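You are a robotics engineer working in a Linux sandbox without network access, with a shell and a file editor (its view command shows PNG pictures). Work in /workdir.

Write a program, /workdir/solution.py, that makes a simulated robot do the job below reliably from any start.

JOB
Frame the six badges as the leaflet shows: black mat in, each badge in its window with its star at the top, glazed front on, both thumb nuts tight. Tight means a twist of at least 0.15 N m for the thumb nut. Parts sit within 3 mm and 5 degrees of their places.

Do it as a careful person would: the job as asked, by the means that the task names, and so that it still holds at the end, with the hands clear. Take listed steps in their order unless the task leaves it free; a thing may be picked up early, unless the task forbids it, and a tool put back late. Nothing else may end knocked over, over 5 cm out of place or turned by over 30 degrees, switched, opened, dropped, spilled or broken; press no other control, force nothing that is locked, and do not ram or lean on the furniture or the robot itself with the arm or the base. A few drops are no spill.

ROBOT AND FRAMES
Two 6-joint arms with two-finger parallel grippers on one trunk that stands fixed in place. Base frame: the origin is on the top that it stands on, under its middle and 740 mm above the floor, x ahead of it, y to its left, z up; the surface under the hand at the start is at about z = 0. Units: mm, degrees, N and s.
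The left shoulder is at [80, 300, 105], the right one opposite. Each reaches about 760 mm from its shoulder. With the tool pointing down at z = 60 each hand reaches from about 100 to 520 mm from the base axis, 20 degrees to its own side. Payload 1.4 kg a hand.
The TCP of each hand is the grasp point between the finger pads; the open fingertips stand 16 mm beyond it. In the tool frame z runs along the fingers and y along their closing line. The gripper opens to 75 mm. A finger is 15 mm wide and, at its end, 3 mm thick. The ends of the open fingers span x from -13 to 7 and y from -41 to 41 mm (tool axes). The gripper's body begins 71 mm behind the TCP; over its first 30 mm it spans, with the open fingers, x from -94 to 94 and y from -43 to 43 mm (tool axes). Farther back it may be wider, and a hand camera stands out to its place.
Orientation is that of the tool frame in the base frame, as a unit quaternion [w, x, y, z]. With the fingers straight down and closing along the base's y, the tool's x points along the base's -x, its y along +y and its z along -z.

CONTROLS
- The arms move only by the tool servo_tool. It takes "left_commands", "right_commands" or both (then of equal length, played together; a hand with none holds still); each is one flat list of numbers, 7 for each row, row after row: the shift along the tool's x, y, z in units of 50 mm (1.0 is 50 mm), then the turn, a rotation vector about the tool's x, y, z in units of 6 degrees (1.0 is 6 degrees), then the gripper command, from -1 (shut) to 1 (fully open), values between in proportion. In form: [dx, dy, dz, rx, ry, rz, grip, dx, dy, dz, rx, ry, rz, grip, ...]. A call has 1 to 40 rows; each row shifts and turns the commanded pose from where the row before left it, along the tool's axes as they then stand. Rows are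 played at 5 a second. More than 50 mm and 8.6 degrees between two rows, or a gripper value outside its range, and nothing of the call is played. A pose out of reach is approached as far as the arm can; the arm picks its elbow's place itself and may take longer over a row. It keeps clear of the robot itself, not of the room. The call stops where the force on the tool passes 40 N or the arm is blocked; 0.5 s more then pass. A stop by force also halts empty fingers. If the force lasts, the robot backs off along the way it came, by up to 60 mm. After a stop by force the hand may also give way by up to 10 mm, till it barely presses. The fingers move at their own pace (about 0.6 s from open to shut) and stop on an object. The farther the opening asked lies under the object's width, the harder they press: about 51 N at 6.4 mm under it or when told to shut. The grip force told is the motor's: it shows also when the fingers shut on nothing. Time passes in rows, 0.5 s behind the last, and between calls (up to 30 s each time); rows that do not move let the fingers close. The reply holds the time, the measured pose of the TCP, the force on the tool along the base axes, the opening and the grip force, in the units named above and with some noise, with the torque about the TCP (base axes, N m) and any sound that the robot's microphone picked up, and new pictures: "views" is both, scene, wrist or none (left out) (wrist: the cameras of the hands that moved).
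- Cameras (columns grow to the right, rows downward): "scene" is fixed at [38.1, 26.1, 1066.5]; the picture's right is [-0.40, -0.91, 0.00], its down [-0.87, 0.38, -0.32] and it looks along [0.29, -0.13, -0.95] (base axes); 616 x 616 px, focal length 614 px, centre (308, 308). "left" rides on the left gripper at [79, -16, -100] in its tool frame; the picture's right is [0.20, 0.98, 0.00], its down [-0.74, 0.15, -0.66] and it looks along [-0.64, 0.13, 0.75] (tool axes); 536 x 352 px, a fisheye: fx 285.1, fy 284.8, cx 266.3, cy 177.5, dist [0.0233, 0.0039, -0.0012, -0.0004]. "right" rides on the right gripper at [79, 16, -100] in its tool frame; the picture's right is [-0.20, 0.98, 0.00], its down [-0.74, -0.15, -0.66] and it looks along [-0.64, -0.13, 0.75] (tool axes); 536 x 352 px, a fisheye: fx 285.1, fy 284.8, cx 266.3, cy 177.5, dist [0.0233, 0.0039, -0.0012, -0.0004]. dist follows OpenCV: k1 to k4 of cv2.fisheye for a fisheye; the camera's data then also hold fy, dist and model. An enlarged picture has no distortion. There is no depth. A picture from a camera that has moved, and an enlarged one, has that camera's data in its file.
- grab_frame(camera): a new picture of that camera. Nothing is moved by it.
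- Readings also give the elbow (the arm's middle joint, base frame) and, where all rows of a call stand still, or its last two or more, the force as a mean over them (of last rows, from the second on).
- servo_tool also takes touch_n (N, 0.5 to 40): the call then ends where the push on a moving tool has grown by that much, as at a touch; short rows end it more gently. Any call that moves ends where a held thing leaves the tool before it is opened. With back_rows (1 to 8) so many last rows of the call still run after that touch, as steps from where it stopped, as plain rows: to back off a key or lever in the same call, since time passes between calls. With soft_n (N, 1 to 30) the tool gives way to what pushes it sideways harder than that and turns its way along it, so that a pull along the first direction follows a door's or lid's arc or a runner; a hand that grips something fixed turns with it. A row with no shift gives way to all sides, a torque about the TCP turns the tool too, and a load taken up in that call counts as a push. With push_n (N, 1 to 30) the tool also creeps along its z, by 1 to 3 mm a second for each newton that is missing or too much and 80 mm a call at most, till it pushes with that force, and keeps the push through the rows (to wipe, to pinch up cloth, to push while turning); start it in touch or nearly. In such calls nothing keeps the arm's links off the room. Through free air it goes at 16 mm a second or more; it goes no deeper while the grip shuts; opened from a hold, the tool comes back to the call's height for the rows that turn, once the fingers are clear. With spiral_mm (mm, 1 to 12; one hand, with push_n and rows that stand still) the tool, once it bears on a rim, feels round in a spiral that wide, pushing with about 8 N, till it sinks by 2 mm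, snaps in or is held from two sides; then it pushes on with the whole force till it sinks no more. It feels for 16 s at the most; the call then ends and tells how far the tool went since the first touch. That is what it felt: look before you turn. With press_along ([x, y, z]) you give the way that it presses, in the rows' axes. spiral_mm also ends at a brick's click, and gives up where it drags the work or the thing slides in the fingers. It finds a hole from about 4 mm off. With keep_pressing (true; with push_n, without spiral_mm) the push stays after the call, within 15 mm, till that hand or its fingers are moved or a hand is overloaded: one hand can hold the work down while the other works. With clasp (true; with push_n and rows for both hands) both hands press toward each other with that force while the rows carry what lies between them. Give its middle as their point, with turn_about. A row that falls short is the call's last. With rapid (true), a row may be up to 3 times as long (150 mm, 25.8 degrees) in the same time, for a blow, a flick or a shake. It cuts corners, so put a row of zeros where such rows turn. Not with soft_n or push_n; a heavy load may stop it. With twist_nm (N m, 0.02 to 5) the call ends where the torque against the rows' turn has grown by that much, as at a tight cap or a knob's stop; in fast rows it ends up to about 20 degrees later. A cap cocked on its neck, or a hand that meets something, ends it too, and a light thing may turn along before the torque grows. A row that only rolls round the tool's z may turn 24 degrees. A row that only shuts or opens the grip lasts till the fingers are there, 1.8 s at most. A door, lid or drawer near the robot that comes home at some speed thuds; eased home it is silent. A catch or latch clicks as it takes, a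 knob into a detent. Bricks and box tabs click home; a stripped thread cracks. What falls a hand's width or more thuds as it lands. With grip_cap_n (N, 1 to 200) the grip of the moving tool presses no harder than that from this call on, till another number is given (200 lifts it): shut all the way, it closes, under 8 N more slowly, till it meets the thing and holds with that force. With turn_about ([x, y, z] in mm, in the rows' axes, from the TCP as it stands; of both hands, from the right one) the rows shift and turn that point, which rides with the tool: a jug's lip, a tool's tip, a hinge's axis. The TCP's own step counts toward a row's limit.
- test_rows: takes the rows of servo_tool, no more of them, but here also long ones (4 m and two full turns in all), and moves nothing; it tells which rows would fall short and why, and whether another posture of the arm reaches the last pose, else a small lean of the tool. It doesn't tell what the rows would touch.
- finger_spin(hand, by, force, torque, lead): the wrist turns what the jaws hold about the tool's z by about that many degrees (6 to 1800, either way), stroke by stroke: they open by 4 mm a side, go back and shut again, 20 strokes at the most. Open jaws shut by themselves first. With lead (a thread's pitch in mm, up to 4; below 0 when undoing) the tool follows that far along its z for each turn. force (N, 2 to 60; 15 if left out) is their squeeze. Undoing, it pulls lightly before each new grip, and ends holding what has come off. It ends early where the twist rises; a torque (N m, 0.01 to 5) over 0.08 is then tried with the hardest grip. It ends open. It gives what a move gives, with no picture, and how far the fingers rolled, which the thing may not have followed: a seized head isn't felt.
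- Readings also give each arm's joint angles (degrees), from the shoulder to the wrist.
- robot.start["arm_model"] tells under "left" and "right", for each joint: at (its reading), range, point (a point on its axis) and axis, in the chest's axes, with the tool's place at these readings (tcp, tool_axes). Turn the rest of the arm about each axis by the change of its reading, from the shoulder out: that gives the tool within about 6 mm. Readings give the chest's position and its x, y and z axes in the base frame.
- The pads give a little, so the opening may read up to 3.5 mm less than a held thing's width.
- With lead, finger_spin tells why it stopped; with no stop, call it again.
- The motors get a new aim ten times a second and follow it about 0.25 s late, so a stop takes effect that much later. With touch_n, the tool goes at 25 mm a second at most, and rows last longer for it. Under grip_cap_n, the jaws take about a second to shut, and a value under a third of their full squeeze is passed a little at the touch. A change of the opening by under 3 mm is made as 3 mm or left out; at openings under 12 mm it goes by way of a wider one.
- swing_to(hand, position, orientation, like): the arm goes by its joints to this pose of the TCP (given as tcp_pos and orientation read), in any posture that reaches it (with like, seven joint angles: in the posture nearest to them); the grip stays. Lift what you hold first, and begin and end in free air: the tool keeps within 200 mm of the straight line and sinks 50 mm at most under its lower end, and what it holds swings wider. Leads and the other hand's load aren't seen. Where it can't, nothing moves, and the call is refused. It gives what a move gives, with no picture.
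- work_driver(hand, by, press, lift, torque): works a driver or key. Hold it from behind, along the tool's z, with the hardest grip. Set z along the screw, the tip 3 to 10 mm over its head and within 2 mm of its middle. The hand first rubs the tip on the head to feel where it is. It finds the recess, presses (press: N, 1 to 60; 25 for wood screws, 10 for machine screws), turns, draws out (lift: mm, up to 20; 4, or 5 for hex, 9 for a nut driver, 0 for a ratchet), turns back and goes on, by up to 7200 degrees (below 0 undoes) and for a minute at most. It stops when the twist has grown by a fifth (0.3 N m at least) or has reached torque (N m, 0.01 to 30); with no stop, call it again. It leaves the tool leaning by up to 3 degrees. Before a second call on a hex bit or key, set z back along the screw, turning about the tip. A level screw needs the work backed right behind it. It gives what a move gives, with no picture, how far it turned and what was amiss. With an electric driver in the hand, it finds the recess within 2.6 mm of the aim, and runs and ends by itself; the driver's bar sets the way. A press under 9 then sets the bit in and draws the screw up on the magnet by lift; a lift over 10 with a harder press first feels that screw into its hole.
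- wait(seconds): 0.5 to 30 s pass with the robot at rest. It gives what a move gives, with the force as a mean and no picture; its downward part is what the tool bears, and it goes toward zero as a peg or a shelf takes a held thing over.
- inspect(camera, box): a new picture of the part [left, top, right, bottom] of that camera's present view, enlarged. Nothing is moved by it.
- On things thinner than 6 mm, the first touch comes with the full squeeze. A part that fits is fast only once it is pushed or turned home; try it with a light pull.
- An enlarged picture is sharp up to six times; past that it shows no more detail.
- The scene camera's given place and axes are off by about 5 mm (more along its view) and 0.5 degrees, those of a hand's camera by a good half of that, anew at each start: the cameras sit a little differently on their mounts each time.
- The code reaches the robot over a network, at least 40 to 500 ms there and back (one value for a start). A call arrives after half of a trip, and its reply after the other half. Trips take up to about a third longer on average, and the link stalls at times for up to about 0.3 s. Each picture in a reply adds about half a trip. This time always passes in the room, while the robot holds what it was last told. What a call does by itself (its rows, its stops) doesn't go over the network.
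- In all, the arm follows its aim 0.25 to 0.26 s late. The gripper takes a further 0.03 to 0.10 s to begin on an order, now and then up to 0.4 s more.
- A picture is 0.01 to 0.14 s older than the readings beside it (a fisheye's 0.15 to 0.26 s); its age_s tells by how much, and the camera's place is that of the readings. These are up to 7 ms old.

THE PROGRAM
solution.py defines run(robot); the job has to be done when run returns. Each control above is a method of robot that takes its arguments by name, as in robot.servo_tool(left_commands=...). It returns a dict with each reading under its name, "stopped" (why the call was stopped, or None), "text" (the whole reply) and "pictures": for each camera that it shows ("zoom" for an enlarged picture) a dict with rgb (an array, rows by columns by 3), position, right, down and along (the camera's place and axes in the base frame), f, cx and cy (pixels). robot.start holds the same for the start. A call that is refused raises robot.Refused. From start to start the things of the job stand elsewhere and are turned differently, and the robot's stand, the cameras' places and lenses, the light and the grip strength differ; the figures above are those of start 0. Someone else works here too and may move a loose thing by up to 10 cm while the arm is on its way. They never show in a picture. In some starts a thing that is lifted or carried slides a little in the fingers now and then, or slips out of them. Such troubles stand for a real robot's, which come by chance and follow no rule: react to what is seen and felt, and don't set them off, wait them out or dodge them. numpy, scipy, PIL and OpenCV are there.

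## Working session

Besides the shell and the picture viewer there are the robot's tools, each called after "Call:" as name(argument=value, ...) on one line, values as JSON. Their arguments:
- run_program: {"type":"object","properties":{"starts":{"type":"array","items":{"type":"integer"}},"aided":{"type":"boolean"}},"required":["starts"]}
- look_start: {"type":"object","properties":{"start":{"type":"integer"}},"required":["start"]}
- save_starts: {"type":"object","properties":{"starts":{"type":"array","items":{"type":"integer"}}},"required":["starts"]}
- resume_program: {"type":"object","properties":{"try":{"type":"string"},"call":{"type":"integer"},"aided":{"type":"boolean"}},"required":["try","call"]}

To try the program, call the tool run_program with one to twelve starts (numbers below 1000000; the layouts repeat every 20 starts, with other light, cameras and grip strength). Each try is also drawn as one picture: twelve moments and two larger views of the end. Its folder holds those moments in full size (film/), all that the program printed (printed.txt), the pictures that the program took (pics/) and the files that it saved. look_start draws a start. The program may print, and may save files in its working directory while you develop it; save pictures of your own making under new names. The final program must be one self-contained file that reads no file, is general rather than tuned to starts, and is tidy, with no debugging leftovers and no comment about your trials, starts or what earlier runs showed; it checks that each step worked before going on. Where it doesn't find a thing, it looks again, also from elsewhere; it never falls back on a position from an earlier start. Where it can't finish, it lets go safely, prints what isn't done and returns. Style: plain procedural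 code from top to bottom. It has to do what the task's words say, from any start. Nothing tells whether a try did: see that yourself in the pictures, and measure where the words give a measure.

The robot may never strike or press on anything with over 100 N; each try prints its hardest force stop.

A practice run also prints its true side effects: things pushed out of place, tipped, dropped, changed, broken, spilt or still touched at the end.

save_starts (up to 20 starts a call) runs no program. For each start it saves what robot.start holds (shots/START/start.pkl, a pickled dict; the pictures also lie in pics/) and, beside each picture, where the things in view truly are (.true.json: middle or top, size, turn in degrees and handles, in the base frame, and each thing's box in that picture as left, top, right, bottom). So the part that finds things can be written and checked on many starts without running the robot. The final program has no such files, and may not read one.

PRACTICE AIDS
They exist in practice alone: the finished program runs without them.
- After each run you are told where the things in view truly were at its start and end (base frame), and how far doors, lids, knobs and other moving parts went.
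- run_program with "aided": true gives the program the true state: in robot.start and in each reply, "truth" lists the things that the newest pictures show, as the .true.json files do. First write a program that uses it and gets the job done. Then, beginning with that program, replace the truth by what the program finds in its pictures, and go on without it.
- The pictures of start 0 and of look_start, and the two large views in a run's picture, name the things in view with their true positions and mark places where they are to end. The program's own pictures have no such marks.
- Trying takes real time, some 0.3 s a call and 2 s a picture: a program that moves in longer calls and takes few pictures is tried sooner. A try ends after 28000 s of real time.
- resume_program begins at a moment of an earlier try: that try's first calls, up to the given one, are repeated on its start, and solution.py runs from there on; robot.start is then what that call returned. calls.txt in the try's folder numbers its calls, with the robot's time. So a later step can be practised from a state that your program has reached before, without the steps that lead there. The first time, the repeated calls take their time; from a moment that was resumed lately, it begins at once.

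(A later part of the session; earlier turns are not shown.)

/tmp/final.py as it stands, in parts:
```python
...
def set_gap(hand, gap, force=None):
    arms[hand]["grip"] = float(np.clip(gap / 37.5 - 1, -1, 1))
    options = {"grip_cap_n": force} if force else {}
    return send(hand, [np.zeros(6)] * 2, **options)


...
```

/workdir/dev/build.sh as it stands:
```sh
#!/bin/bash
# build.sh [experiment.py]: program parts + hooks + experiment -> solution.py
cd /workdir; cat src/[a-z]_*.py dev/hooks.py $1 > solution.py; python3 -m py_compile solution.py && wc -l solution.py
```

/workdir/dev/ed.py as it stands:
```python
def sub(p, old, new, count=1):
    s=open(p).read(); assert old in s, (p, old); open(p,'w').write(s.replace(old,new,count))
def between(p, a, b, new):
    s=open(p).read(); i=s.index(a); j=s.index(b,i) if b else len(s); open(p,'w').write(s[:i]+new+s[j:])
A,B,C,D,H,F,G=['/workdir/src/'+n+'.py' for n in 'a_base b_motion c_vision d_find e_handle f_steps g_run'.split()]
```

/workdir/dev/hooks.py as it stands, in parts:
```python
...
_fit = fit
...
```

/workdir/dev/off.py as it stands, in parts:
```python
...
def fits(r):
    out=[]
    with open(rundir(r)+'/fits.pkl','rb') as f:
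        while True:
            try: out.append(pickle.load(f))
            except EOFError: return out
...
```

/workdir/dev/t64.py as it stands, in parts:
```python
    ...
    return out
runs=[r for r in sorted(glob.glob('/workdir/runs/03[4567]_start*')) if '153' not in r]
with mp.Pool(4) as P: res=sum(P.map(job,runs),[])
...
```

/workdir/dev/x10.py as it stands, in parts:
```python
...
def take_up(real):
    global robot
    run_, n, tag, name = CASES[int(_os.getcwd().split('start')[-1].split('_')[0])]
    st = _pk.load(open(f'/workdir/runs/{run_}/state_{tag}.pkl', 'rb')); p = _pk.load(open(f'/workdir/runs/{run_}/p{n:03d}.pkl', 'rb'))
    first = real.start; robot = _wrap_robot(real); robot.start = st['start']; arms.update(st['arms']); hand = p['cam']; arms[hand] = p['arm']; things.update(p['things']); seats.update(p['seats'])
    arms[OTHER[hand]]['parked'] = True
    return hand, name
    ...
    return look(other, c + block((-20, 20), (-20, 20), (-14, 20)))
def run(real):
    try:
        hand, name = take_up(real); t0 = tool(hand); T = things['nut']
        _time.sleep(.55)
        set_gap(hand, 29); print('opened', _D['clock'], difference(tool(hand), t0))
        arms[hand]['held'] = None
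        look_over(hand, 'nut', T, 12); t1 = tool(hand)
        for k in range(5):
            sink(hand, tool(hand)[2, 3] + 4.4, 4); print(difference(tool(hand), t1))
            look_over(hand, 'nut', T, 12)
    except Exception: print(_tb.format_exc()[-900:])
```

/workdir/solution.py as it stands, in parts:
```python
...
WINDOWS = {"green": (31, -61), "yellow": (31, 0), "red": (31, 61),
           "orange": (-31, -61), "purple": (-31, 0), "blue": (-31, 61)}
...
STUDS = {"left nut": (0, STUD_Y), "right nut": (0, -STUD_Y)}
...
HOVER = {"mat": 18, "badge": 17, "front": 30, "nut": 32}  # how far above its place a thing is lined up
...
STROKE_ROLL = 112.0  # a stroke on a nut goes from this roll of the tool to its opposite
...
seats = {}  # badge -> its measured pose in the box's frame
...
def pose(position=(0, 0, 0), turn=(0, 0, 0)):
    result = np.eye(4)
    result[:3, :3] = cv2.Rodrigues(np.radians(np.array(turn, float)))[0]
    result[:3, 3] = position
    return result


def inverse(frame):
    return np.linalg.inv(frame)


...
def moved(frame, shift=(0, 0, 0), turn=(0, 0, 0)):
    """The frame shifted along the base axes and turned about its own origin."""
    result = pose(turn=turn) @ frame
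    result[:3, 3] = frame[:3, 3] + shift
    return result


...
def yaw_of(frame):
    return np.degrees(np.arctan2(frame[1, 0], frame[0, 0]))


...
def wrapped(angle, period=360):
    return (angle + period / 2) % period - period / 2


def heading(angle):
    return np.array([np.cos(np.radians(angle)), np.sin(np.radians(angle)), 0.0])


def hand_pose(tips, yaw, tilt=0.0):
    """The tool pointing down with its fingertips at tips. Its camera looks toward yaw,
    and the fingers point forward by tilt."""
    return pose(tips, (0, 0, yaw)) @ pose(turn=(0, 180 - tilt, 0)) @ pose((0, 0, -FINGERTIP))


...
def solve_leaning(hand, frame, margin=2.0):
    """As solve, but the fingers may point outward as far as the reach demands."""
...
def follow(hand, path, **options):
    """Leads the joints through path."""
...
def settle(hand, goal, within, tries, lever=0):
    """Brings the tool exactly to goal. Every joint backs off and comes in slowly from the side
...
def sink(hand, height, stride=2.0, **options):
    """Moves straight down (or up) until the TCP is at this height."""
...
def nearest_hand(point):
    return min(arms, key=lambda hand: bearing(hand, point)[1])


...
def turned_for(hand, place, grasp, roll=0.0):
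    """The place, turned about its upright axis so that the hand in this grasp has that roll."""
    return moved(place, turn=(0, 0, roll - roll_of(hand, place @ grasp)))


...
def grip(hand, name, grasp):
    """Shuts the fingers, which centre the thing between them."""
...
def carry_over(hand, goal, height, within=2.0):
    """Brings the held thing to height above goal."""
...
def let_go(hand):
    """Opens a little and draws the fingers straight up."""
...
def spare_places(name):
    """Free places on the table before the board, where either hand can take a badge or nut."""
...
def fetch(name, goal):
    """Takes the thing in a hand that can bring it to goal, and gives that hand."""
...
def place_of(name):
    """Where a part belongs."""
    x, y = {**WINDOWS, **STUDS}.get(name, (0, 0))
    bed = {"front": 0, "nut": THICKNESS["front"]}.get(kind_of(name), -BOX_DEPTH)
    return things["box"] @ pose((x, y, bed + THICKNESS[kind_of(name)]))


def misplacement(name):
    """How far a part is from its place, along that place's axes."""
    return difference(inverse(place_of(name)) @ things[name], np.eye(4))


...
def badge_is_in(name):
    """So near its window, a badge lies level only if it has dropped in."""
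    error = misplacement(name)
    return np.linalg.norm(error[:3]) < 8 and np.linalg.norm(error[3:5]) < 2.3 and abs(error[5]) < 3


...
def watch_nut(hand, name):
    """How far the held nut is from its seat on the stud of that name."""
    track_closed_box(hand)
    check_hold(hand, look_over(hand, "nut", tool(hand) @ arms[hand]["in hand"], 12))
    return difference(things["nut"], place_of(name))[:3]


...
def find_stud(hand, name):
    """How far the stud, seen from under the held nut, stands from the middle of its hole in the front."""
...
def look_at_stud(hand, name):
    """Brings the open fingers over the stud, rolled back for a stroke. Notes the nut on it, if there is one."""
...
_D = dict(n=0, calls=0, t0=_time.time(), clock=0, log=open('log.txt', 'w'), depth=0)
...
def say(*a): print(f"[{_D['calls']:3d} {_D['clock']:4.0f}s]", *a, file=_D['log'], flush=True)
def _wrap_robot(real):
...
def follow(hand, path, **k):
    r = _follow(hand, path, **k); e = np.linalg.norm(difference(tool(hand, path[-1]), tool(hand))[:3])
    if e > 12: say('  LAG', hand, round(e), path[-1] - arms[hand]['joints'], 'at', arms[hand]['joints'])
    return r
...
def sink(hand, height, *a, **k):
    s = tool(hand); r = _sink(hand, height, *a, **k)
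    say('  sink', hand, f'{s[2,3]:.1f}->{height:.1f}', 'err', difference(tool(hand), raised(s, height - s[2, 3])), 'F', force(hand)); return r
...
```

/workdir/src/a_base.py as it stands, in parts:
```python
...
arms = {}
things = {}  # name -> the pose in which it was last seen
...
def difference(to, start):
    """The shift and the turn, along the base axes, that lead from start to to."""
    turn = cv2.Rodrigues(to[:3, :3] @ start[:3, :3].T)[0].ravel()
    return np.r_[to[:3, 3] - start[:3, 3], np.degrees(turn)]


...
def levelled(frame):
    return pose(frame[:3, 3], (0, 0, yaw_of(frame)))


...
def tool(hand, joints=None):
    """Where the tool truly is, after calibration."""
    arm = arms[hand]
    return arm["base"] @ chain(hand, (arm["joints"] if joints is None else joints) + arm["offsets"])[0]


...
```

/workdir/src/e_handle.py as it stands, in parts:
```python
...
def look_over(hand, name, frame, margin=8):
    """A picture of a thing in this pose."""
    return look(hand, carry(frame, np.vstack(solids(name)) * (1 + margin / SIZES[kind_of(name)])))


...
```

Call:
resume_program(try="037_start153", call=431)

```text
start 153: the program ran to its end; ended at 1247 s after 166 calls; force stops 0; side effects: none; picture: runs/044_start153/film.png
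truly, at the start (base frame, mm): window mat middle [409.0, -202.0, 21.0], turned -90.0 degrees; glazed front middle [389.0, 318.0, 27.0], turned -90.0 degrees; red souvenir badge middle [225.0, -202.0, 20.0], turned -55.0 degrees; yellow souvenir badge middle [295.0, -272.0, 20.0], turned -140.0 degrees; green souvenir badge middle [225.0, -132.0, 20.0], turned -70.0 degrees; blue souvenir badge middle [295.0, -132.0, 20.0], turned -115.0 degrees; purple souvenir badge middle [225.0, -272.0, 20.0], turned -30.0 degrees; orange souvenir badge middle [295.0, -202.0, 20.0], turned -130.0 degrees; thumb nut middle [242.0, 275.0, 16.0], turned -90.0 degrees; thumb nut middle [242.0, 355.0, 16.0], turned -90.0 degrees; badge frame work board middle [337.0, 60.0, 10.0], turned -90.0 degrees; shadow box middle [292.0, 60.0, 30.0], turned -90.0 degrees; badge frame leaflet middle [592.0, 60.0, 133.0], turned -90.0 degrees
truly, at the end (base frame, mm): window mat middle [291.0, 58.0, 17.0], turned -90.0 degrees; glazed front middle [292.0, 58.0, 35.0], turned -90.0 degrees; red souvenir badge middle [321.0, 119.0, 19.0], turned -90.0 degrees; yellow souvenir badge middle [322.0, 58.0, 19.0], turned -92.0 degrees; green souvenir badge middle [322.0, -3.0, 19.0], turned -91.0 degrees; blue souvenir badge middle [260.0, 118.0, 19.0], turned -89.0 degrees; purple souvenir badge middle [260.0, 57.0, 19.0], turned -91.0 degrees; orange souvenir badge middle [259.0, -4.0, 19.0], turned -93.0 degrees; thumb nut middle [291.0, 163.0, 49.0], turned -12.0 degrees; thumb nut middle [291.0, -47.0, 55.0], turned -93.0 degrees; shadow box middle [291.0, 58.0, 30.0], turned -90.0 degrees; badge frame work board middle [337.0, 59.0, 10.0], turned -90.0 degrees; badge frame leaflet middle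 [592.0, 60.0, 133.0], turned -90.0 degrees
centre [0.06 0.54 5.98] - - red -2.1 - pur 0.1 blu 0.1
(0.7, 0) before [ 0.59 -0.52 12.7 ] after [ 0.01 -0.25  6.9 ] tool [-0.52  0.59 -5.36] slid [-0.12  0.01  0.26  0.04 -0.03 -0.  ] F [ 0.5 -0.5  1.2] 6.1 - - red -2.0 - pur -0.3 blu 0.3
(-0.8, 0) before [-0.53 -0.29 13.07] after [-0.43 -0.13  6.39] tool [-0.37 -0.11 -5.77] slid [ 0.3  -0.06  0.56  0.05 -0.03 -0.  ] F [ 0.6 -0.6  1.6] 6.3 - - red -2.2 - pur -0.3 blu -0.3
(0, 0.8) before [ 0.09  0.38 10.58] after [-0.12 -0.02  6.01] tool [-0.29 -0.69 -3.99] slid [ 0.42  0.07  0.65  0.05 -0.    0.  ] F [0.2 0.2 5.1] 6.3 - - red -2.4 - pur 0.2 blu 0.1
(0, -0.8) before [-0.08 -0.36 12.5 ] after [-0.12  0.01  5.8 ] tool [-0.08  0.22 -5.47] slid [-0.02  0.03  1.27  0.04  0.    0.  ] F [-0.3 -0.7  3.3] 6.4 - - red -2.4 - pur 0.1 -
(-1.3, 0) before [-1.05 -0.44 13.21] after [-0.24 -0.05  5.84] tool [ 0.31  0.03 -7.07] slid [-0.03 -0.04  0.25  0.04 -0.03 -0.  ] F [0.5 0.9 4. ] 5.5 - - red -2.4 - pur 0.2 blu 0.1
(0, -1.3) before [ 0.4  -1.43 10.77] after [-0.23 -0.05  5.93] tool [-0.19  2.23 -4.18] slid [ 0.88  0.06  0.69  0.01 -0.02 -0.  ] F [-0.3  1.7  5.3] 5.9 - - - - pur -0.8 blu 1.0
(1, -0.5) before [ 1.05 -0.26 11.69] after [ 1.32 -0.8   7.7 ] tool [ 0.8  -0.71 -3.98] slid [-0.81 -0.08  0.07 -0.06  0.08  0.  ] F [0.6 0.  3.6] 6.4 - - - - pur -0.4 -
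(-1.8, 0) before [-1.87  0.44 11.13] after [-0.12  0.05  5.76] tool [ 0.71 -0.43 -4.97] slid [-1.11 -0.01  0.74  0.03 -0.02 -0.  ] F [ 0.6 -0.5  2.5] 5.6 - - red 0.5 - pur -0.6 -
(0, 0) before [ 0.37  0.4  11.7 ] after [-0.12 -0.03  6.04] tool [-0.82 -0.07 -5.77] slid [0.67 0.04 0.21 0.03 0.01 0.  ] F [ 0.  -0.1  2.1] 5.7 - - red 0.6 - pur -0.5 -
Traceback (most recent call last):
  File "solution.py", line 1729, in run
    watch_nut(hand, name)
    ~~~~~~~~~^^^^^^^^^^^^
  File "solution.py", line 1472, in watch_nut
    check_hold(hand, look_over(hand, "nut", tool(hand) @ arms[hand]["in hand"], 12))
    ~~~~~~~~~~^^^^^^^^^^^^^^^^^^^^^^^^^^^^^^^^^^^^^^^^^^^^^^^^^^^^^^^^^^^^^^^^^^^^^^
  File "solution.py", line 1132, in check_hold
    raise RuntimeError(f"the {name} is no longer in the hand")
RuntimeError: the nut is no longer in the hand
```

```bash
cd /workdir; grep -n -E 'find_stud|watch_nut|stud \[' runs/037_start153/log.txt | head -20; python3 dev/t57.py | cut -c1-200 | awk '{print}' | head -100
```

```text
323:[283  608s]   fit [81] stud [280.44 165.56  48.44   1.06   0.06   2.54] d [-1.01  0.48 -0.    0.   -0.   -0.  ] q 1.00
324:[283  608s]   find_stud [-1.01  0.48 -0.  ]
333:[286  612s]   watch_nut [-0.72  0.65 11.14] F [ 0.2 -0.8  1.2]
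463:[422  985s]   fit [120] stud [289.   -44.    48.12  -0.55  -0.17   1.77] d [-0.28  0.5  -0.    0.   -0.   -0.  ] q 1.00
464:[422  985s]   find_stud [-0.28  0.5  -0.  ]
471:[428  997s]   watch_nut [ 0.28  0.82 11.86] F [0.4 0.1 1.6]
478:[431 1001s]   watch_nut [-0.34  0.46  9.24] F [ 1.  -0.3  0.3]
ok   036_start133 92 left 3 [-0.35  0.12  9.02] [-0.78 -1.23] [ 1.38 -0.07  4.39] [-3.66  1.21] 5.79 [np.float64(10.4), np.float64(11.9), np.float64(9.0)]
ok   035_start116 80 left 1 [0.37 0.2  9.12] [-0.9   0.57] [ 1.66 -0.36  5.21] [0.97 1.51] 6.029999999999999 [np.float64(9.1)]
FAIL 037_start142 128 right 3 [-0.46 -0.36  9.12] [-0.03  0.15] [ 0.53 -0.29  7.07] [-0.21 -0.19] None [np.float64(10.8), np.float64(10.9), np.float64(9.1)]
ok   035_start117 158 right 4 [ 0.25 -0.45  9.16] [-0.22  0.35] [0.94 1.77 8.42] [ 0.34 -0.36] 5.57 [np.float64(10.7), np.float64(11.7), np.float64(12.2), np.float64(9.2)]
FAIL 037_start153 124 right 2 [-0.06 -0.04  9.24] [-0.28  0.5 ] [-0.09  0.1   7.01] [-2.85 -2.8 ] None [np.float64(11.9), np.float64(9.2)]
ok   035_start119 126 right 1 [ 0.19 -0.28  9.29] [-0.22 -0.6 ] [1.24 1.03 9.47] [-2.66 -3.2 ] 5.45 [np.float64(9.3)]
ok   037_start149 101 left 6 [ 0.11 -0.65  9.33] [-0.77  0.45] [ 0.5  -0.09  6.78] [-4.18 -0.52] 5.62 [np.float64(12.1), np.float64(9.5), np.float64(10.8), np.float64(11.1), np.float64(11.2), np.float
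ok   035_start116 114 right 1 [ 0.21 -0.34  9.48] [-0.16 -0.32] [1.27 1.09 7.9 ] [-2.14 -2.97] 5.63 [np.float64(9.5)]
ok   037_start143 84 left 1 [-0.24 -0.02  9.58] [-0.76 -0.69] [ 1.62 -0.99  5.44] [-3.53 -0.28] 5.95 [np.float64(9.6)]
ok   037_start143 117 left 1 [ 0.45 -0.14  9.62] [-0.81 -0.87] [ 0.88 -0.7   7.83] [0.25 1.19] 5.3100000000000005 [np.float64(9.6)]
ok   036_start121 125 right 1 [-0.13 -0.06  9.67] [-0.09  0.41] [1.   1.33 4.5 ] [-1.73 -3.07] 6.12 [np.float64(9.7)]
ok   036_start129 122 left 2 [-0.3  -0.01  9.73] [-1.54  0.53] [ 1.46 -1.1   7.4 ] [-2.79  0.78] 5.98 [np.float64(11.2), np.float64(9.7)]
ok   036_start122 90 left 1 [0.12 0.32 9.76] [-0.8   0.86] [ 1.28 -1.38  5.  ] [-0.5   1.06] 5.91 [np.float64(9.8)]
ok   037_start152 81 left 3 [0.34 0.24 9.92] [-0.58  0.58] [ 1.93 -0.66  7.33] [0.09 0.77] 6.46 [np.float64(10.1), np.float64(10.7), np.float64(9.9)]
ok   037_start140 96 left 2 [0.03 0.36 9.94] [ 0.25 -1.19] [ 1.36 -0.63  8.06] [-3.55  2.15] 5.35 [np.float64(11.3), np.float64(9.9)]
ok   037_start149 137 left 2 [0.1  0.19 9.95] [-0.83  0.5 ] [-0.3   0.32  7.16] [0.47 0.1 ] 5.25 [np.float64(11.2), np.float64(10.0)]
ok   035_start100 117 right 1 [-0.19 -0.23  9.96] [-0.2  -0.16] [0.34 0.44 4.41] [-2.79 -3.78] 5.640000000000001 [np.float64(10.0)]
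ok   036_start122 139 right 2 [0.36 0.01 9.97] [-0.55  1.06] [1.85 1.42 8.03] [-1.76 -3.75] 5.92 [np.float64(10.8), np.float64(10.0)]
ok   036_start124 145 right 3 [ 0.08 -0.44 10.04] [0.19 0.09] [0.99 1.27 9.07] [-2.58 -2.86] 5.3 [np.float64(9.9), np.float64(11.1), np.float64(10.0)]
ok   036_start131 83 left 1 [ 0.13 -0.11 10.04] [-0.87  0.66] [ 1.82 -0.7   6.04] [0.82 2.86] 6.09 [np.float64(10.0)]
ok   035_start108 115 right 1 [ 0.    0.19 10.09] [-0.25  0.79] [0.38 0.08 4.62] [-2.58 -4.06] 5.470000000000001 [np.float64(10.1)]
ok   037_start144 95 left 1 [ 0.15 -0.45 10.14] [-0.58  1.13] [-0.16  0.06  2.69] [-3.55  0.85] 6.51 [np.float64(10.1)]
ok   035_start108 80 left 1 [-0.07 -0.03 10.16] [-1.26  0.98] [ 0.8  -0.45  4.12] [-0.38  1.45] 6.41 [np.float64(10.2)]
ok   036_start123 126 left 2 [ 0.23 -0.33 10.17] [-0.97  0.5 ] [ 0.16 -1.37  7.05] [-0.4   0.01] 5.32 [np.float64(10.1), np.float64(10.2)]
ok   035_start118 108 left 3 [-0.19  0.08 10.23] [-1.06  0.27] [ 1.31 -0.68  6.69] [0.24 0.24] 6.609999999999999 [np.float64(10.6), np.float64(11.8), np.float64(10.2)]
ok   035_start117 77 left 1 [ 0.3   0.02 10.25] [-0.6   0.25] [ 0.27 -0.75  4.59] [0.39 2.22] 6.109999999999999 [np.float64(10.2)]
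ok   036_start125 110 left 2 [ 0.   -0.02 10.29] [-1.05  0.75] [ 1.83 -0.36  5.99] [0.13 0.78] 6.1899999999999995 [np.float64(11.3), np.float64(10.3)]
ok   036_start126 117 right 1 [ 0.09  0.37 10.29] [-0.1  0.6] [0.63 2.02 7.59] [-2.28 -4.11] 6.09 [np.float64(10.3)]
ok   035_start110 86 left 3 [ 0.16  0.19 10.39] [ 0.13 -0.15] [ 0.7  -1.42  6.95] [-0.12  0.43] 5.92 [np.float64(9.1), np.float64(12.7), np.float64(10.4)]
ok   037_start145 97 left 2 [ 0.19  0.16 10.39] [-1.13  0.35] [ 0.79 -0.87  4.01] [-3.75 -0.63] 6.09 [np.float64(11.6), np.float64(10.4)]
FAIL 037_start140 77 left 2 [ 0.03 -0.15 10.42] [-1.14  0.6 ] [ 0.55 -0.86  7.44] [0.02 0.9 ] None [np.float64(9.6), np.float64(10.4)]
ok   035_start115 132 right 2 [-0.36 -0.09 10.48] [-0.58 -0.95] [ 0.67 -0.22  2.39] [-0.13 -0.57] 5.67 [np.float64(11.6), np.float64(10.5)]
ok   037_start152 117 right 1 [ 0.14 -0.17 10.48] [0.03 0.05] [0.51 1.53 4.44] [0.71 0.69] 5.08 [np.float64(10.5)]
ok   037_start147 90 left 2 [ 0.25 -0.02 10.49] [-0.87  0.35] [ 1.48 -1.49  6.41] [0.13 0.1 ] 6.5 [np.float64(10.8), np.float64(10.5)]
ok   035_start110 125 right 3 [ 0.03 -0.15 10.53] [-0.53 -0.11] [-0.15 -0.22  2.29] [-0.39 -0.45] 5.46 [np.float64(10.0), np.float64(11.3), np.float64(10.5)]
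ok   037_start147 129 right 2 [ 0.4  -0.06 10.54] [-0.33  0.3 ] [1.   0.08 6.31] [-1.41 -3.56] 5.46 [np.float64(10.1), np.float64(10.5)]
ok   036_start125 149 left 1 [ 0.25 -0.43 10.58] [-1.1   0.53] [ 1.73 -0.79  6.52] [0.18 0.4 ] 5.49 [np.float64(10.6)]
ok   035_start105 136 left 2 [ 0.14  0.46 10.59] [-0.75  0.21] [ 1.28 -1.05  8.91] [ 0.08 -0.08] 5.38 [np.float64(9.3), np.float64(10.6)]
ok   037_start151 87 left 2 [-0.28  0.11 10.62] [-0.12  0.27] [ 2.07 -1.01  4.33] [0.19 0.75] 6.23 [np.float64(11.4), np.float64(10.6)]
ok   036_start133 128 right 1 [ 0.36  0.26 10.63] [-0.35 -1.11] [0.48 0.21 5.15] [-2.09 -3.13] 5.46 [np.float64(10.6)]
ok   037_start141 127 right 2 [ 0.3   0.2  10.64] [-0.45  0.46] [-0.17  1.19  5.1 ] [-2.9  -3.34] 5.5 [np.float64(11.3), np.float64(10.6)]
ok   036_start131 118 right 1 [ 0.13  0.4  10.66] [-0.57  1.04] [0.68 0.47 3.08] [-1.71 -3.32] 5.68 [np.float64(10.7)]
ok   035_start114 143 right 1 [-0.21 -0.01 10.7 ] [-0.13 -0.57] [0.76 2.19 6.2 ] [-2.17 -2.36] 5.6899999999999995 [np.float64(10.7)]
ok   037_start144 141 right 5 [-0.06  0.06 10.71] [0.11 0.3 ] [-0.97  1.19  6.28] [-0.12 -2.44] 5.08 [np.float64(13.2), np.float64(11.2), np.float64(8.6), np.float64(9.8), np.float64(10.7)]
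ok   035_start105 104 left 3 [ 0.02 -0.08 10.72] [0.15 0.18] [2.22 0.08 5.96] [-3.34 -1.32] 5.6899999999999995 [np.float64(11.8), np.float64(10.4), np.float64(10.7)]
ok   037_start151 125 right 2 [-0.46 -0.11 10.77] [-0.2   0.35] [1.16 0.82 3.6 ] [-1.9  -3.95] 5.42 [np.float64(9.4), np.float64(10.8)]
ok   036_start132 177 right 2 [-0.12  0.03 10.8 ] [ 0.15 -0.77] [0.97 1.04 4.65] [-0.76  0.15] 5.26 [np.float64(9.4), np.float64(10.8)]
ok   036_start123 93 left 1 [-0.16 -0.04 10.85] [-0.63  0.64] [ 1.91 -1.33  3.55] [-3.9  -1.17] 5.95 [np.float64(10.8)]
ok   036_start138 91 left 1 [ 0.24  0.08 10.85] [-0.89 -0.65] [ 0.22 -0.39  6.6 ] [-2.09  2.17] 5.91 [np.float64(10.8)]
ok   035_start115 93 left 3 [ 0.04  0.3  10.86] [-0.93 -0.98] [ 0.98 -0.5   4.37] [-0.15  0.29] 6.67 [np.float64(10.4), np.float64(11.2), np.float64(10.9)]
ok   036_start132 124 left 5 [ 0.38 -0.05 10.88] [0.31 0.6 ] [ 1.32 -0.23  6.57] [-1.43  2.  ] 5.75 [np.float64(12.1), np.float64(11.8), np.float64(10.4), np.float64(10.8), np.float64(10.9)]
ok   037_start142 182 right 2 [ 0.22  0.04 10.93] [-1.    0.21] [0.96 1.36 6.73] [-0.42  0.03] 6.13 [np.float64(9.5), np.float64(10.9)]
ok   037_start145 130 left 1 [ 0.19 -0.29 10.93] [-0.91  0.54] [ 1.15 -0.51  8.11] [-0.12  0.73] 5.8 [np.float64(10.9)]
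ok   037_start157 80 left 1 [ 0.4   0.28 10.97] [0.34 0.26] [ 0.41 -0.58  4.12] [-3.77  0.85] 6.720000000000001 [np.float64(11.0)]
ok   035_start112 127 right 3 [-0.05 -0.5  10.99] [-0.19  0.59] [1.48 0.76 8.21] [-2.79 -3.62] 5.9399999999999995 [np.float64(10.4), np.float64(9.2), np.float64(11.0)]
ok   036_start129 85 left 2 [-0.42  0.33 11.05] [-0.52  0.06] [ 1.24 -0.47  5.28] [0.03 0.78] 6.37 [np.float64(11.0), np.float64(11.0)]
ok   036_start121 89 left 2 [ 0.22  0.17 11.07] [-0.9   0.64] [ 1.22 -1.55  4.24] [-3.25  1.27] 5.529999999999999 [np.float64(10.8), np.float64(11.1)]
ok   037_start157 117 right 2 [-0.27  0.06 11.08] [0.52 0.31] [0.46 0.86 4.56] [-2.81 -2.85] 5.91 [np.float64(10.7), np.float64(11.1)]
ok   036_start127 123 right 2 [ 0.12 -0.07 11.09] [-0.16  0.54] [1.48 0.57 5.16] [-1.12 -1.89] 5.25 [np.float64(9.8), np.float64(11.1)]
ok   037_start153 83 left 1 [ 0.29  0.17 11.14] [-1.01  0.48] [ 1.32 -0.14  5.1 ] [-0.08  3.25] 6.08 [np.float64(11.1)]
FAIL 036_start132 159 right 1 [ 0.23 -0.03 11.15] [ 0.1  -0.66] [-0.14  1.81  4.15] [-1.42 -2.1 ] None [np.float64(11.2)]
ok   035_start112 87 left 4 [ 0.49 -0.04 11.19] [-0.21  0.51] [ 1.54 -0.47  2.73] [-0.17  0.53] 6.029999999999999 [np.float64(11.0), np.float64(11.6), np.float64(10.9), np.float64(11.2)]
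ok   036_start138 125 right 1 [-0.12  0.06 11.22] [-0.52 -0.73] [-0.11  0.68  7.71] [-1.98 -3.83] 5.6 [np.float64(11.2)]
ok   036_start124 106 left 1 [ 0.44 -0.13 11.29] [-0.93  0.19] [ 1.57 -0.25  5.27] [-3.91  0.92] 6.0600000000000005 [np.float64(11.3)]
ok   037_start141 86 left 2 [-0.11  0.22 11.31] [-0.94  0.54] [ 0.43 -0.22  4.27] [-4.12  1.55] 5.62 [np.float64(10.6), np.float64(11.3)]
ok   035_start119 89 left 2 [ 0.01  0.18 11.39] [-1.36 -0.7 ] [ 2.08 -1.06  4.86] [-0.01  0.51] 6.13 [np.float64(10.3), np.float64(11.4)]
ok   036_start126 79 left 2 [ 0.07 -0.23 11.4 ] [-1.02  0.95] [-0.16 -0.6   2.67] [0.12 0.89] 6.33 [np.float64(11.5), np.float64(11.4)]
ok   037_start140 139 right 2 [ 0.34  0.38 11.48] [-0.26 -1.36] [-0.74  0.49  3.27] [ 0.29 -0.56] 5.48 [np.float64(11.8), np.float64(11.5)]
ok   036_start127 84 left 2 [-0.16  0.1  11.51] [-0.75  0.48] [0.36 0.22 4.25] [-0.07  0.19] 6.51 [np.float64(12.2), np.float64(11.5)]
ok   037_start142 89 left 3 [ 0.   -0.04 11.56] [-1.05  0.84] [ 1.18 -0.05  3.69] [0.15 0.18] 6.470000000000001 [np.float64(12.0), np.float64(10.5), np.float64(11.6)]
ok   035_start114 96 left 2 [ 0.47 -0.19 11.58] [-1.27 -0.3 ] [ 1.37 -0.01  3.58] [0.17 0.57] 6.08 [np.float64(10.8), np.float64(11.6)]
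ok   035_start118 149 right 1 [-0.41 -0.16 11.69] [ 0.04 -0.27] [1.04 0.03 4.36] [-2.26 -3.42] 5.21 [np.float64(11.7)]
ok   035_start100 81 left 1 [ 0.08  0.05 11.7 ] [-0.86  0.62] [ 2.1  -0.48  8.4 ] [-0.08  1.02] 5.859999999999999 [np.float64(11.7)]
FAIL 036_start132 80 left 3 [-0.18  0.55 11.81] [-1.54  0.79] [ 0.81 -1.64  5.11] [0.57 0.73] None [np.float64(10.5), np.float64(9.6), np.float64(11.8)]
```

```bash
cd /workdir; python3 - <<'E'
s=open('/workdir/dev/x10.py').read()
s=s[:s.index('def run(real):')]+'''def run(real):
    try:
        hand, name = take_up(real); arm = arms[hand]; t0 = tool(hand); T = things['nut']
        for g in (22.5, 23.0, 23.3, 23.6, 23.9, 24.2, 24.6, 29):
            r = set_gap(hand, g, 25); print(g, r['clock'], arm['gap'], r[hand + '_gripper_force'], difference(tool(hand), t0))
            p = look_over(hand, 'nut', T, 12); F, q = _fit([p], 'nut', T, (3, 3, 3, 3, 3, .1), 4); print('   ', difference(F, T), round(q, 2))
    except Exception: print(_tb.format_exc()[-900:])
'''
open('/workdir/dev/x12.py','w').write(s)
E
dev/build.sh dev/x12.py
```

```text
1720 solution.py
```

Call:
resume_program(try="037_start153", call=431)

```text
start 153: the program ran to its end; ended at 1016 s after 16 calls; force stops 0; side effects: none; picture: runs/045_start153/film.png
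truly, at the start (base frame, mm): window mat middle [409.0, -202.0, 21.0], turned -90.0 degrees; glazed front middle [389.0, 318.0, 27.0], turned -90.0 degrees; red souvenir badge middle [225.0, -202.0, 20.0], turned -55.0 degrees; yellow souvenir badge middle [295.0, -272.0, 20.0], turned -140.0 degrees; green souvenir badge middle [225.0, -132.0, 20.0], turned -70.0 degrees; blue souvenir badge middle [295.0, -132.0, 20.0], turned -115.0 degrees; purple souvenir badge middle [225.0, -272.0, 20.0], turned -30.0 degrees; orange souvenir badge middle [295.0, -202.0, 20.0], turned -130.0 degrees; thumb nut middle [242.0, 275.0, 16.0], turned -90.0 degrees; thumb nut middle [242.0, 355.0, 16.0], turned -90.0 degrees; badge frame work board middle [337.0, 60.0, 10.0], turned -90.0 degrees; shadow box middle [292.0, 60.0, 30.0], turned -90.0 degrees; badge frame leaflet middle [592.0, 60.0, 133.0], turned -90.0 degrees
truly, at the end (base frame, mm): window mat middle [292.0, 60.0, 17.0], turned -91.0 degrees; glazed front middle [293.0, 59.0, 35.0], turned -91.0 degrees; red souvenir badge middle [324.0, 121.0, 19.0], turned -93.0 degrees; yellow souvenir badge middle [322.0, 60.0, 19.0], turned -91.0 degrees; green souvenir badge middle [322.0, -1.0, 19.0], turned -91.0 degrees; blue souvenir badge middle [262.0, 121.0, 19.0], turned -91.0 degrees; purple souvenir badge middle [261.0, 60.0, 19.0], turned -91.0 degrees; orange souvenir badge middle [260.0, -1.0, 19.0], turned -91.0 degrees; thumb nut middle [293.0, 165.0, 49.0], turned -13.0 degrees; thumb nut middle [291.0, -45.0, 55.0], turned -97.0 degrees; shadow box middle [292.0, 60.0, 30.0], turned -91.0 degrees; badge frame work board middle [337.0, 60.0, 10.0], turned -90.0 degrees; badge frame leaflet middle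 [592.0, 60.0, 133.0], turned -90.0 degrees; lanyard peg middle [130.0, 777.0, 32.0], turned -90.0 degrees; lanyard peg middle [80.0, 777.0, 32.0], turned -90.0 degrees
22.5 1003.2 24.8 0.0 [ 0.69  0.42 -0.7   0.07 -0.25 -0.11]
    [ 0.57  0.88  1.01 -0.31 -1.14 -0.  ] 0.26
23.0 1004.9 22.8 7.1 [ 0.69  0.22 -0.7   0.07 -0.25 -0.11]
    [ 3.12 -1.96  1.71 -1.78 -2.21  0.  ] 0.51
23.3 1006.6 22.8 7.6 [ 0.7   0.22 -0.69  0.05 -0.36 -0.11]
    [ 1.7  -1.04  0.34  3.5   2.26 -0.  ] 0.34
23.6 1008.4 22.8 7.7 [ 0.7   0.22 -0.69  0.05 -0.36 -0.11]
    [-1.71  0.95  1.98 -0.06  0.21 -0.  ] 0.43
23.9 1010.1 22.8 7.5 [ 0.7   0.22 -0.69  0.05 -0.36 -0.11]
    [-0.21 -1.28  0.22 -0.16  1.21  0.  ] 0.19
24.2 1011.8 22.8 7.8 [ 0.8   0.22 -0.69  0.05 -0.36 -0.11]
    [-0.67  1.97  2.16 -0.92 -0.89 -0.  ] 0.35
24.6 1013.6 22.8 8.7 [ 0.79  0.22 -0.69  0.05 -0.36 -0.08]
    [-2.37  0.17 -0.74 -0.93  0.19 -0.  ] 0.35
29 1015.3 28.8 0.0 [ 0.7   0.22 -0.79 -0.06 -0.34 -0.08]
    [-0.08 -0.03 -5.2  -0.71 -3.02  0.  ] 0.93
```

```bash
cd /workdir/dev; cat > t66.py <<'E'
from off import *
import re
rows=[]
for r in sorted(glob.glob('/workdir/runs/03[4567]_start*')):
    F=fits(r)
    for k,f in enumerate(F):
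        if f['shape']!='stud': continue
        p=pickle.load(open(f"{r}/p{f['ids'][0]:03d}.pkl",'rb')); R=levelled(p['tool'])[:3,:3]
        off=difference(f['T'],f['guess'])[:3]
        # first look_at_stud fit after it
        nxt=[g for g in F[k+1:k+80] if g['shape']=='nut' and tuple(g['spread'])==(1,1,4,.3,.3,.1)]
        if not nxt or any(g['shape']=='stud' for g in F[k+1:F.index(nxt[0]) if False else k+1]): continue
        g=nxt[0]; on=difference(g['T'],g['guess'])[:3]+(0,0,3)
        j=[i for i,x in enumerate(F) if x is g][0]
        held=[x for x in F[k+1:j] if x['shape']=='nut']
        ok=g['q']>.45 and np.linalg.norm(on[:2])<3
        rows.append((p['cam'],ok,off@R,on@R,g['q'],r[-8:]))
for h in ('left','right'):
    A=np.array([np.r_[x[2],x[3]] for x in rows if x[0]==h and x[1]])
    print(h,len(A),'stud mean',A[:,:2].mean(0),'sd',A[:,:2].std(0),'| nut on stud mean',A[:,3:].mean(0),'sd',A[:,3:].std(0),'| diff',(A[:,3:5]-A[:,:2]).mean(0),(A[:,3:5]-A[:,:2]).std(0))
    print('  corr x',np.corrcoef(A[:,0],A[:,3])[0,1].round(2),'y',np.corrcoef(A[:,1],A[:,4])[0,1].round(2), 'stud x vs nut z',np.corrcoef(A[:,0],A[:,5])[0,1].round(2),'nut x vs nut z',np.corrcoef(A[:,3],A[:,5])[0,1].round(2))
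for x in rows:
    if not x[1]: print(x)
E
python3 t66.py
```

```text
left 49 stud mean [-0.17 -0.71] sd [0.56 0.46] | nut on stud mean [-0.02 -0.8   6.03] sd [0.55 0.53 0.41] | diff [ 0.14 -0.09] [0.35 0.31]
  corr x 0.8 y 0.81 stud x vs nut z -0.31 nut x vs nut z -0.07
right 33 stud mean [-0.21 -0.1 ] sd [0.38 0.55] | nut on stud mean [-0.49 -0.27  5.56] sd [0.34 0.62 0.27] | diff [-0.28 -0.17] [0.32 0.52]
  corr x 0.61 y 0.61 stud x vs nut z -0.45 nut x vs nut z -0.21
('right', np.False_, array([-0.15, -0.02,  0.  ]), array([ 0.29, -0.07,  1.87]), np.float64(0.14084507042253522), '_start93')
('right', np.False_, array([ 0.37,  1.24, -0.  ]), array([-0.06, -0.12,  2.95]), np.float64(0.12857142857142856), '_start93')
('right', np.False_, array([ 0.22,  0.7 , -0.  ]), array([-0.39, -0.48,  6.56]), np.float64(0.08571428571428572), 'start114')
('left', np.False_, array([-0.66, -1.6 , -0.  ]), array([ 0.23, -0.21,  4.6 ]), np.float64(0.1780821917808219), 'start132')
('right', np.False_, array([ 0.39, -0.54, -0.  ]), array([ 0.15, -0.28,  1.48]), np.float64(0.1780821917808219), 'start132')
('left', np.False_, array([-0.39, -1.23,  0.  ]), array([-0.35, -0.25,  6.84]), np.float64(0.0410958904109589), 'start140')
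('right', np.False_, array([-0.09,  0.12,  0.  ]), array([ 0.21, -0.47,  4.33]), np.float64(0.0945945945945946), 'start142')
('right', np.False_, array([-0.43,  0.38, -0.  ]), array([-0.21, -0.42,  4.  ]), np.float64(0.09722222222222222), 'start153')
```

```bash
cd /workdir; cat > dev/x13.py <<'E'
# statistics of ways to release the nut
_rng = np.random.default_rng(int(_os.getcwd().split('start')[-1].split('_')[0]))
def badge_yaws(hand):
    p = look_over(hand, 'box', things['box']); out = []
    for n in WINDOWS:
        T, q = _fit([p], 'badge', things['box'] @ seats[n] @ pose(turn=(0, 0, _D.get(n, 0))), (2, 2, 1, .5, .5, 5), 1.5)
        out.append(wrapped(yaw_of(T) - yaw_of(things['box'])) if q > .6 else np.nan)
        if q > .6: _D[n] = out[-1] - yaw_of(seats[n])
    return np.array(out)
def take_off(hand, name):
    grasp = hand_pose((0, 0, -9), 0); T = turned_for(hand, things[name], grasp, STROKE_ROLL - 14)
    settle(hand, T @ grasp, 1.0, 3); things['nut'] = T; del things[name]
    arms[hand]['taken from'] = turned_for(hand, next(spare_places('nut')), grasp)
    grip(hand, 'nut', grasp); s = tool(hand)
    follow(hand, [solve_leaning(hand, moved(s, (0, 0, 0), (0, 0, t))) for t in (4, 8, 14)])
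    sink(hand, tool(hand)[2, 3] + 14, 3)
    return hand
def trial(name, k):
    hand = nearest_hand(place_of(name)[:3, 3])
    hand = take_off(hand, name) if look_at_stud(hand, name) else fetch('nut', place_of(name))
    arm = arms[hand]; method = k % 4
    carry_over(hand, turned_for(hand, place_of(name), inverse(arm["in hand"]), STROKE_ROLL), HOVER["nut"])
    offset = find_stud(hand, name); extra = heading(_rng.uniform(0, 360)) * _rng.uniform(.3, 1.0)
    for attempt in range(8):
        goal = turned_for(hand, moved(place_of(name), offset + extra), inverse(arm["in hand"]), STROKE_ROLL)
        carry_over(hand, goal, 11.2, 0.4)
        error = watch_nut(hand, name) - offset
        if np.linalg.norm(error[:2]) < 1.3 and 9.6 < error[2] < 12.3: break
    R = levelled(tool(hand))[:3, :3]; y0 = badge_yaws(hand); t0 = tool(hand); z = np.nan; pid = _D['n']
    if method in (1, 3): set_gap(hand, 0, 1)
    if method == 2: set_gap(hand, arm['gap'] + 3.1, 25)
    if method == 3:
        sink(hand, tool(hand)[2, 3] - (error[2] - 4.5), 0.5); z = watch_nut(hand, name)[2]
    drift = difference(tool(hand), t0)[:3] @ R
    if z > 7.3:
        y1 = badge_yaws(hand); sink(hand, tool(hand)[2, 3] + 7, 1); set_gap(hand, 0, 25); ok = 'rest'
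        _D['again'] = True
    else:
        things['nut'] = tool(hand) @ arm['in hand']; set_gap(hand, 29); arm['held'] = None
        y1 = badge_yaws(hand); sink(hand, tool(hand)[2, 3] + 22, 4)
        ok = look_at_stud(hand, name)
    on = misplacement(name)[:3] if ok is True else np.full(3, np.nan)
    rec = dict(k=k, method=method, hand=hand, ok=ok, error=error @ R, drift=drift, z=z, jolt=y1 - y0, on=(difference(things[name], place_of(name))[:3] - offset) @ R if ok is True else on, pid=pid)
    say('TRIAL', rec)
    with open('trials.pkl', 'ab') as f: _pk.dump(rec, f)
    if ok == 'rest':
        for attempt in range(6):
            carry_over(hand, turned_for(hand, moved(place_of(name), offset), inverse(arm["in hand"]), STROKE_ROLL), 11, .4)
            if np.linalg.norm((watch_nut(hand, name) - offset)[:2]) < .5: break
        let_go(hand)
    return True
_put_nut = put_nut
def put_nut(name):
    start = int(_os.getcwd().split('start')[-1].split('_')[0])
    name = list(STUDS)[start % 2]
    while _D.get('k', 0) < 16 and _D['clock'] < 1900:
        _D['k'] = _D.get('k', 0) + 1
        trial(name, _D['k'] + start // 2)
    return True
def run(real):
    try: _run(_wrap_robot(real))
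    except Exception: print(_tb.format_exc()[-600:])
E
cd dev; python3 - <<'E'
from ed import *
sub(F,'abs(error[5]) < 3','abs(error[5]) < 2.4')
E
cd ..; dev/build.sh dev/x13.py; grep -n "step is put_nut" solution.py
```

```text
1757 solution.py
1583:                find_box_again(step is put_nut)
```

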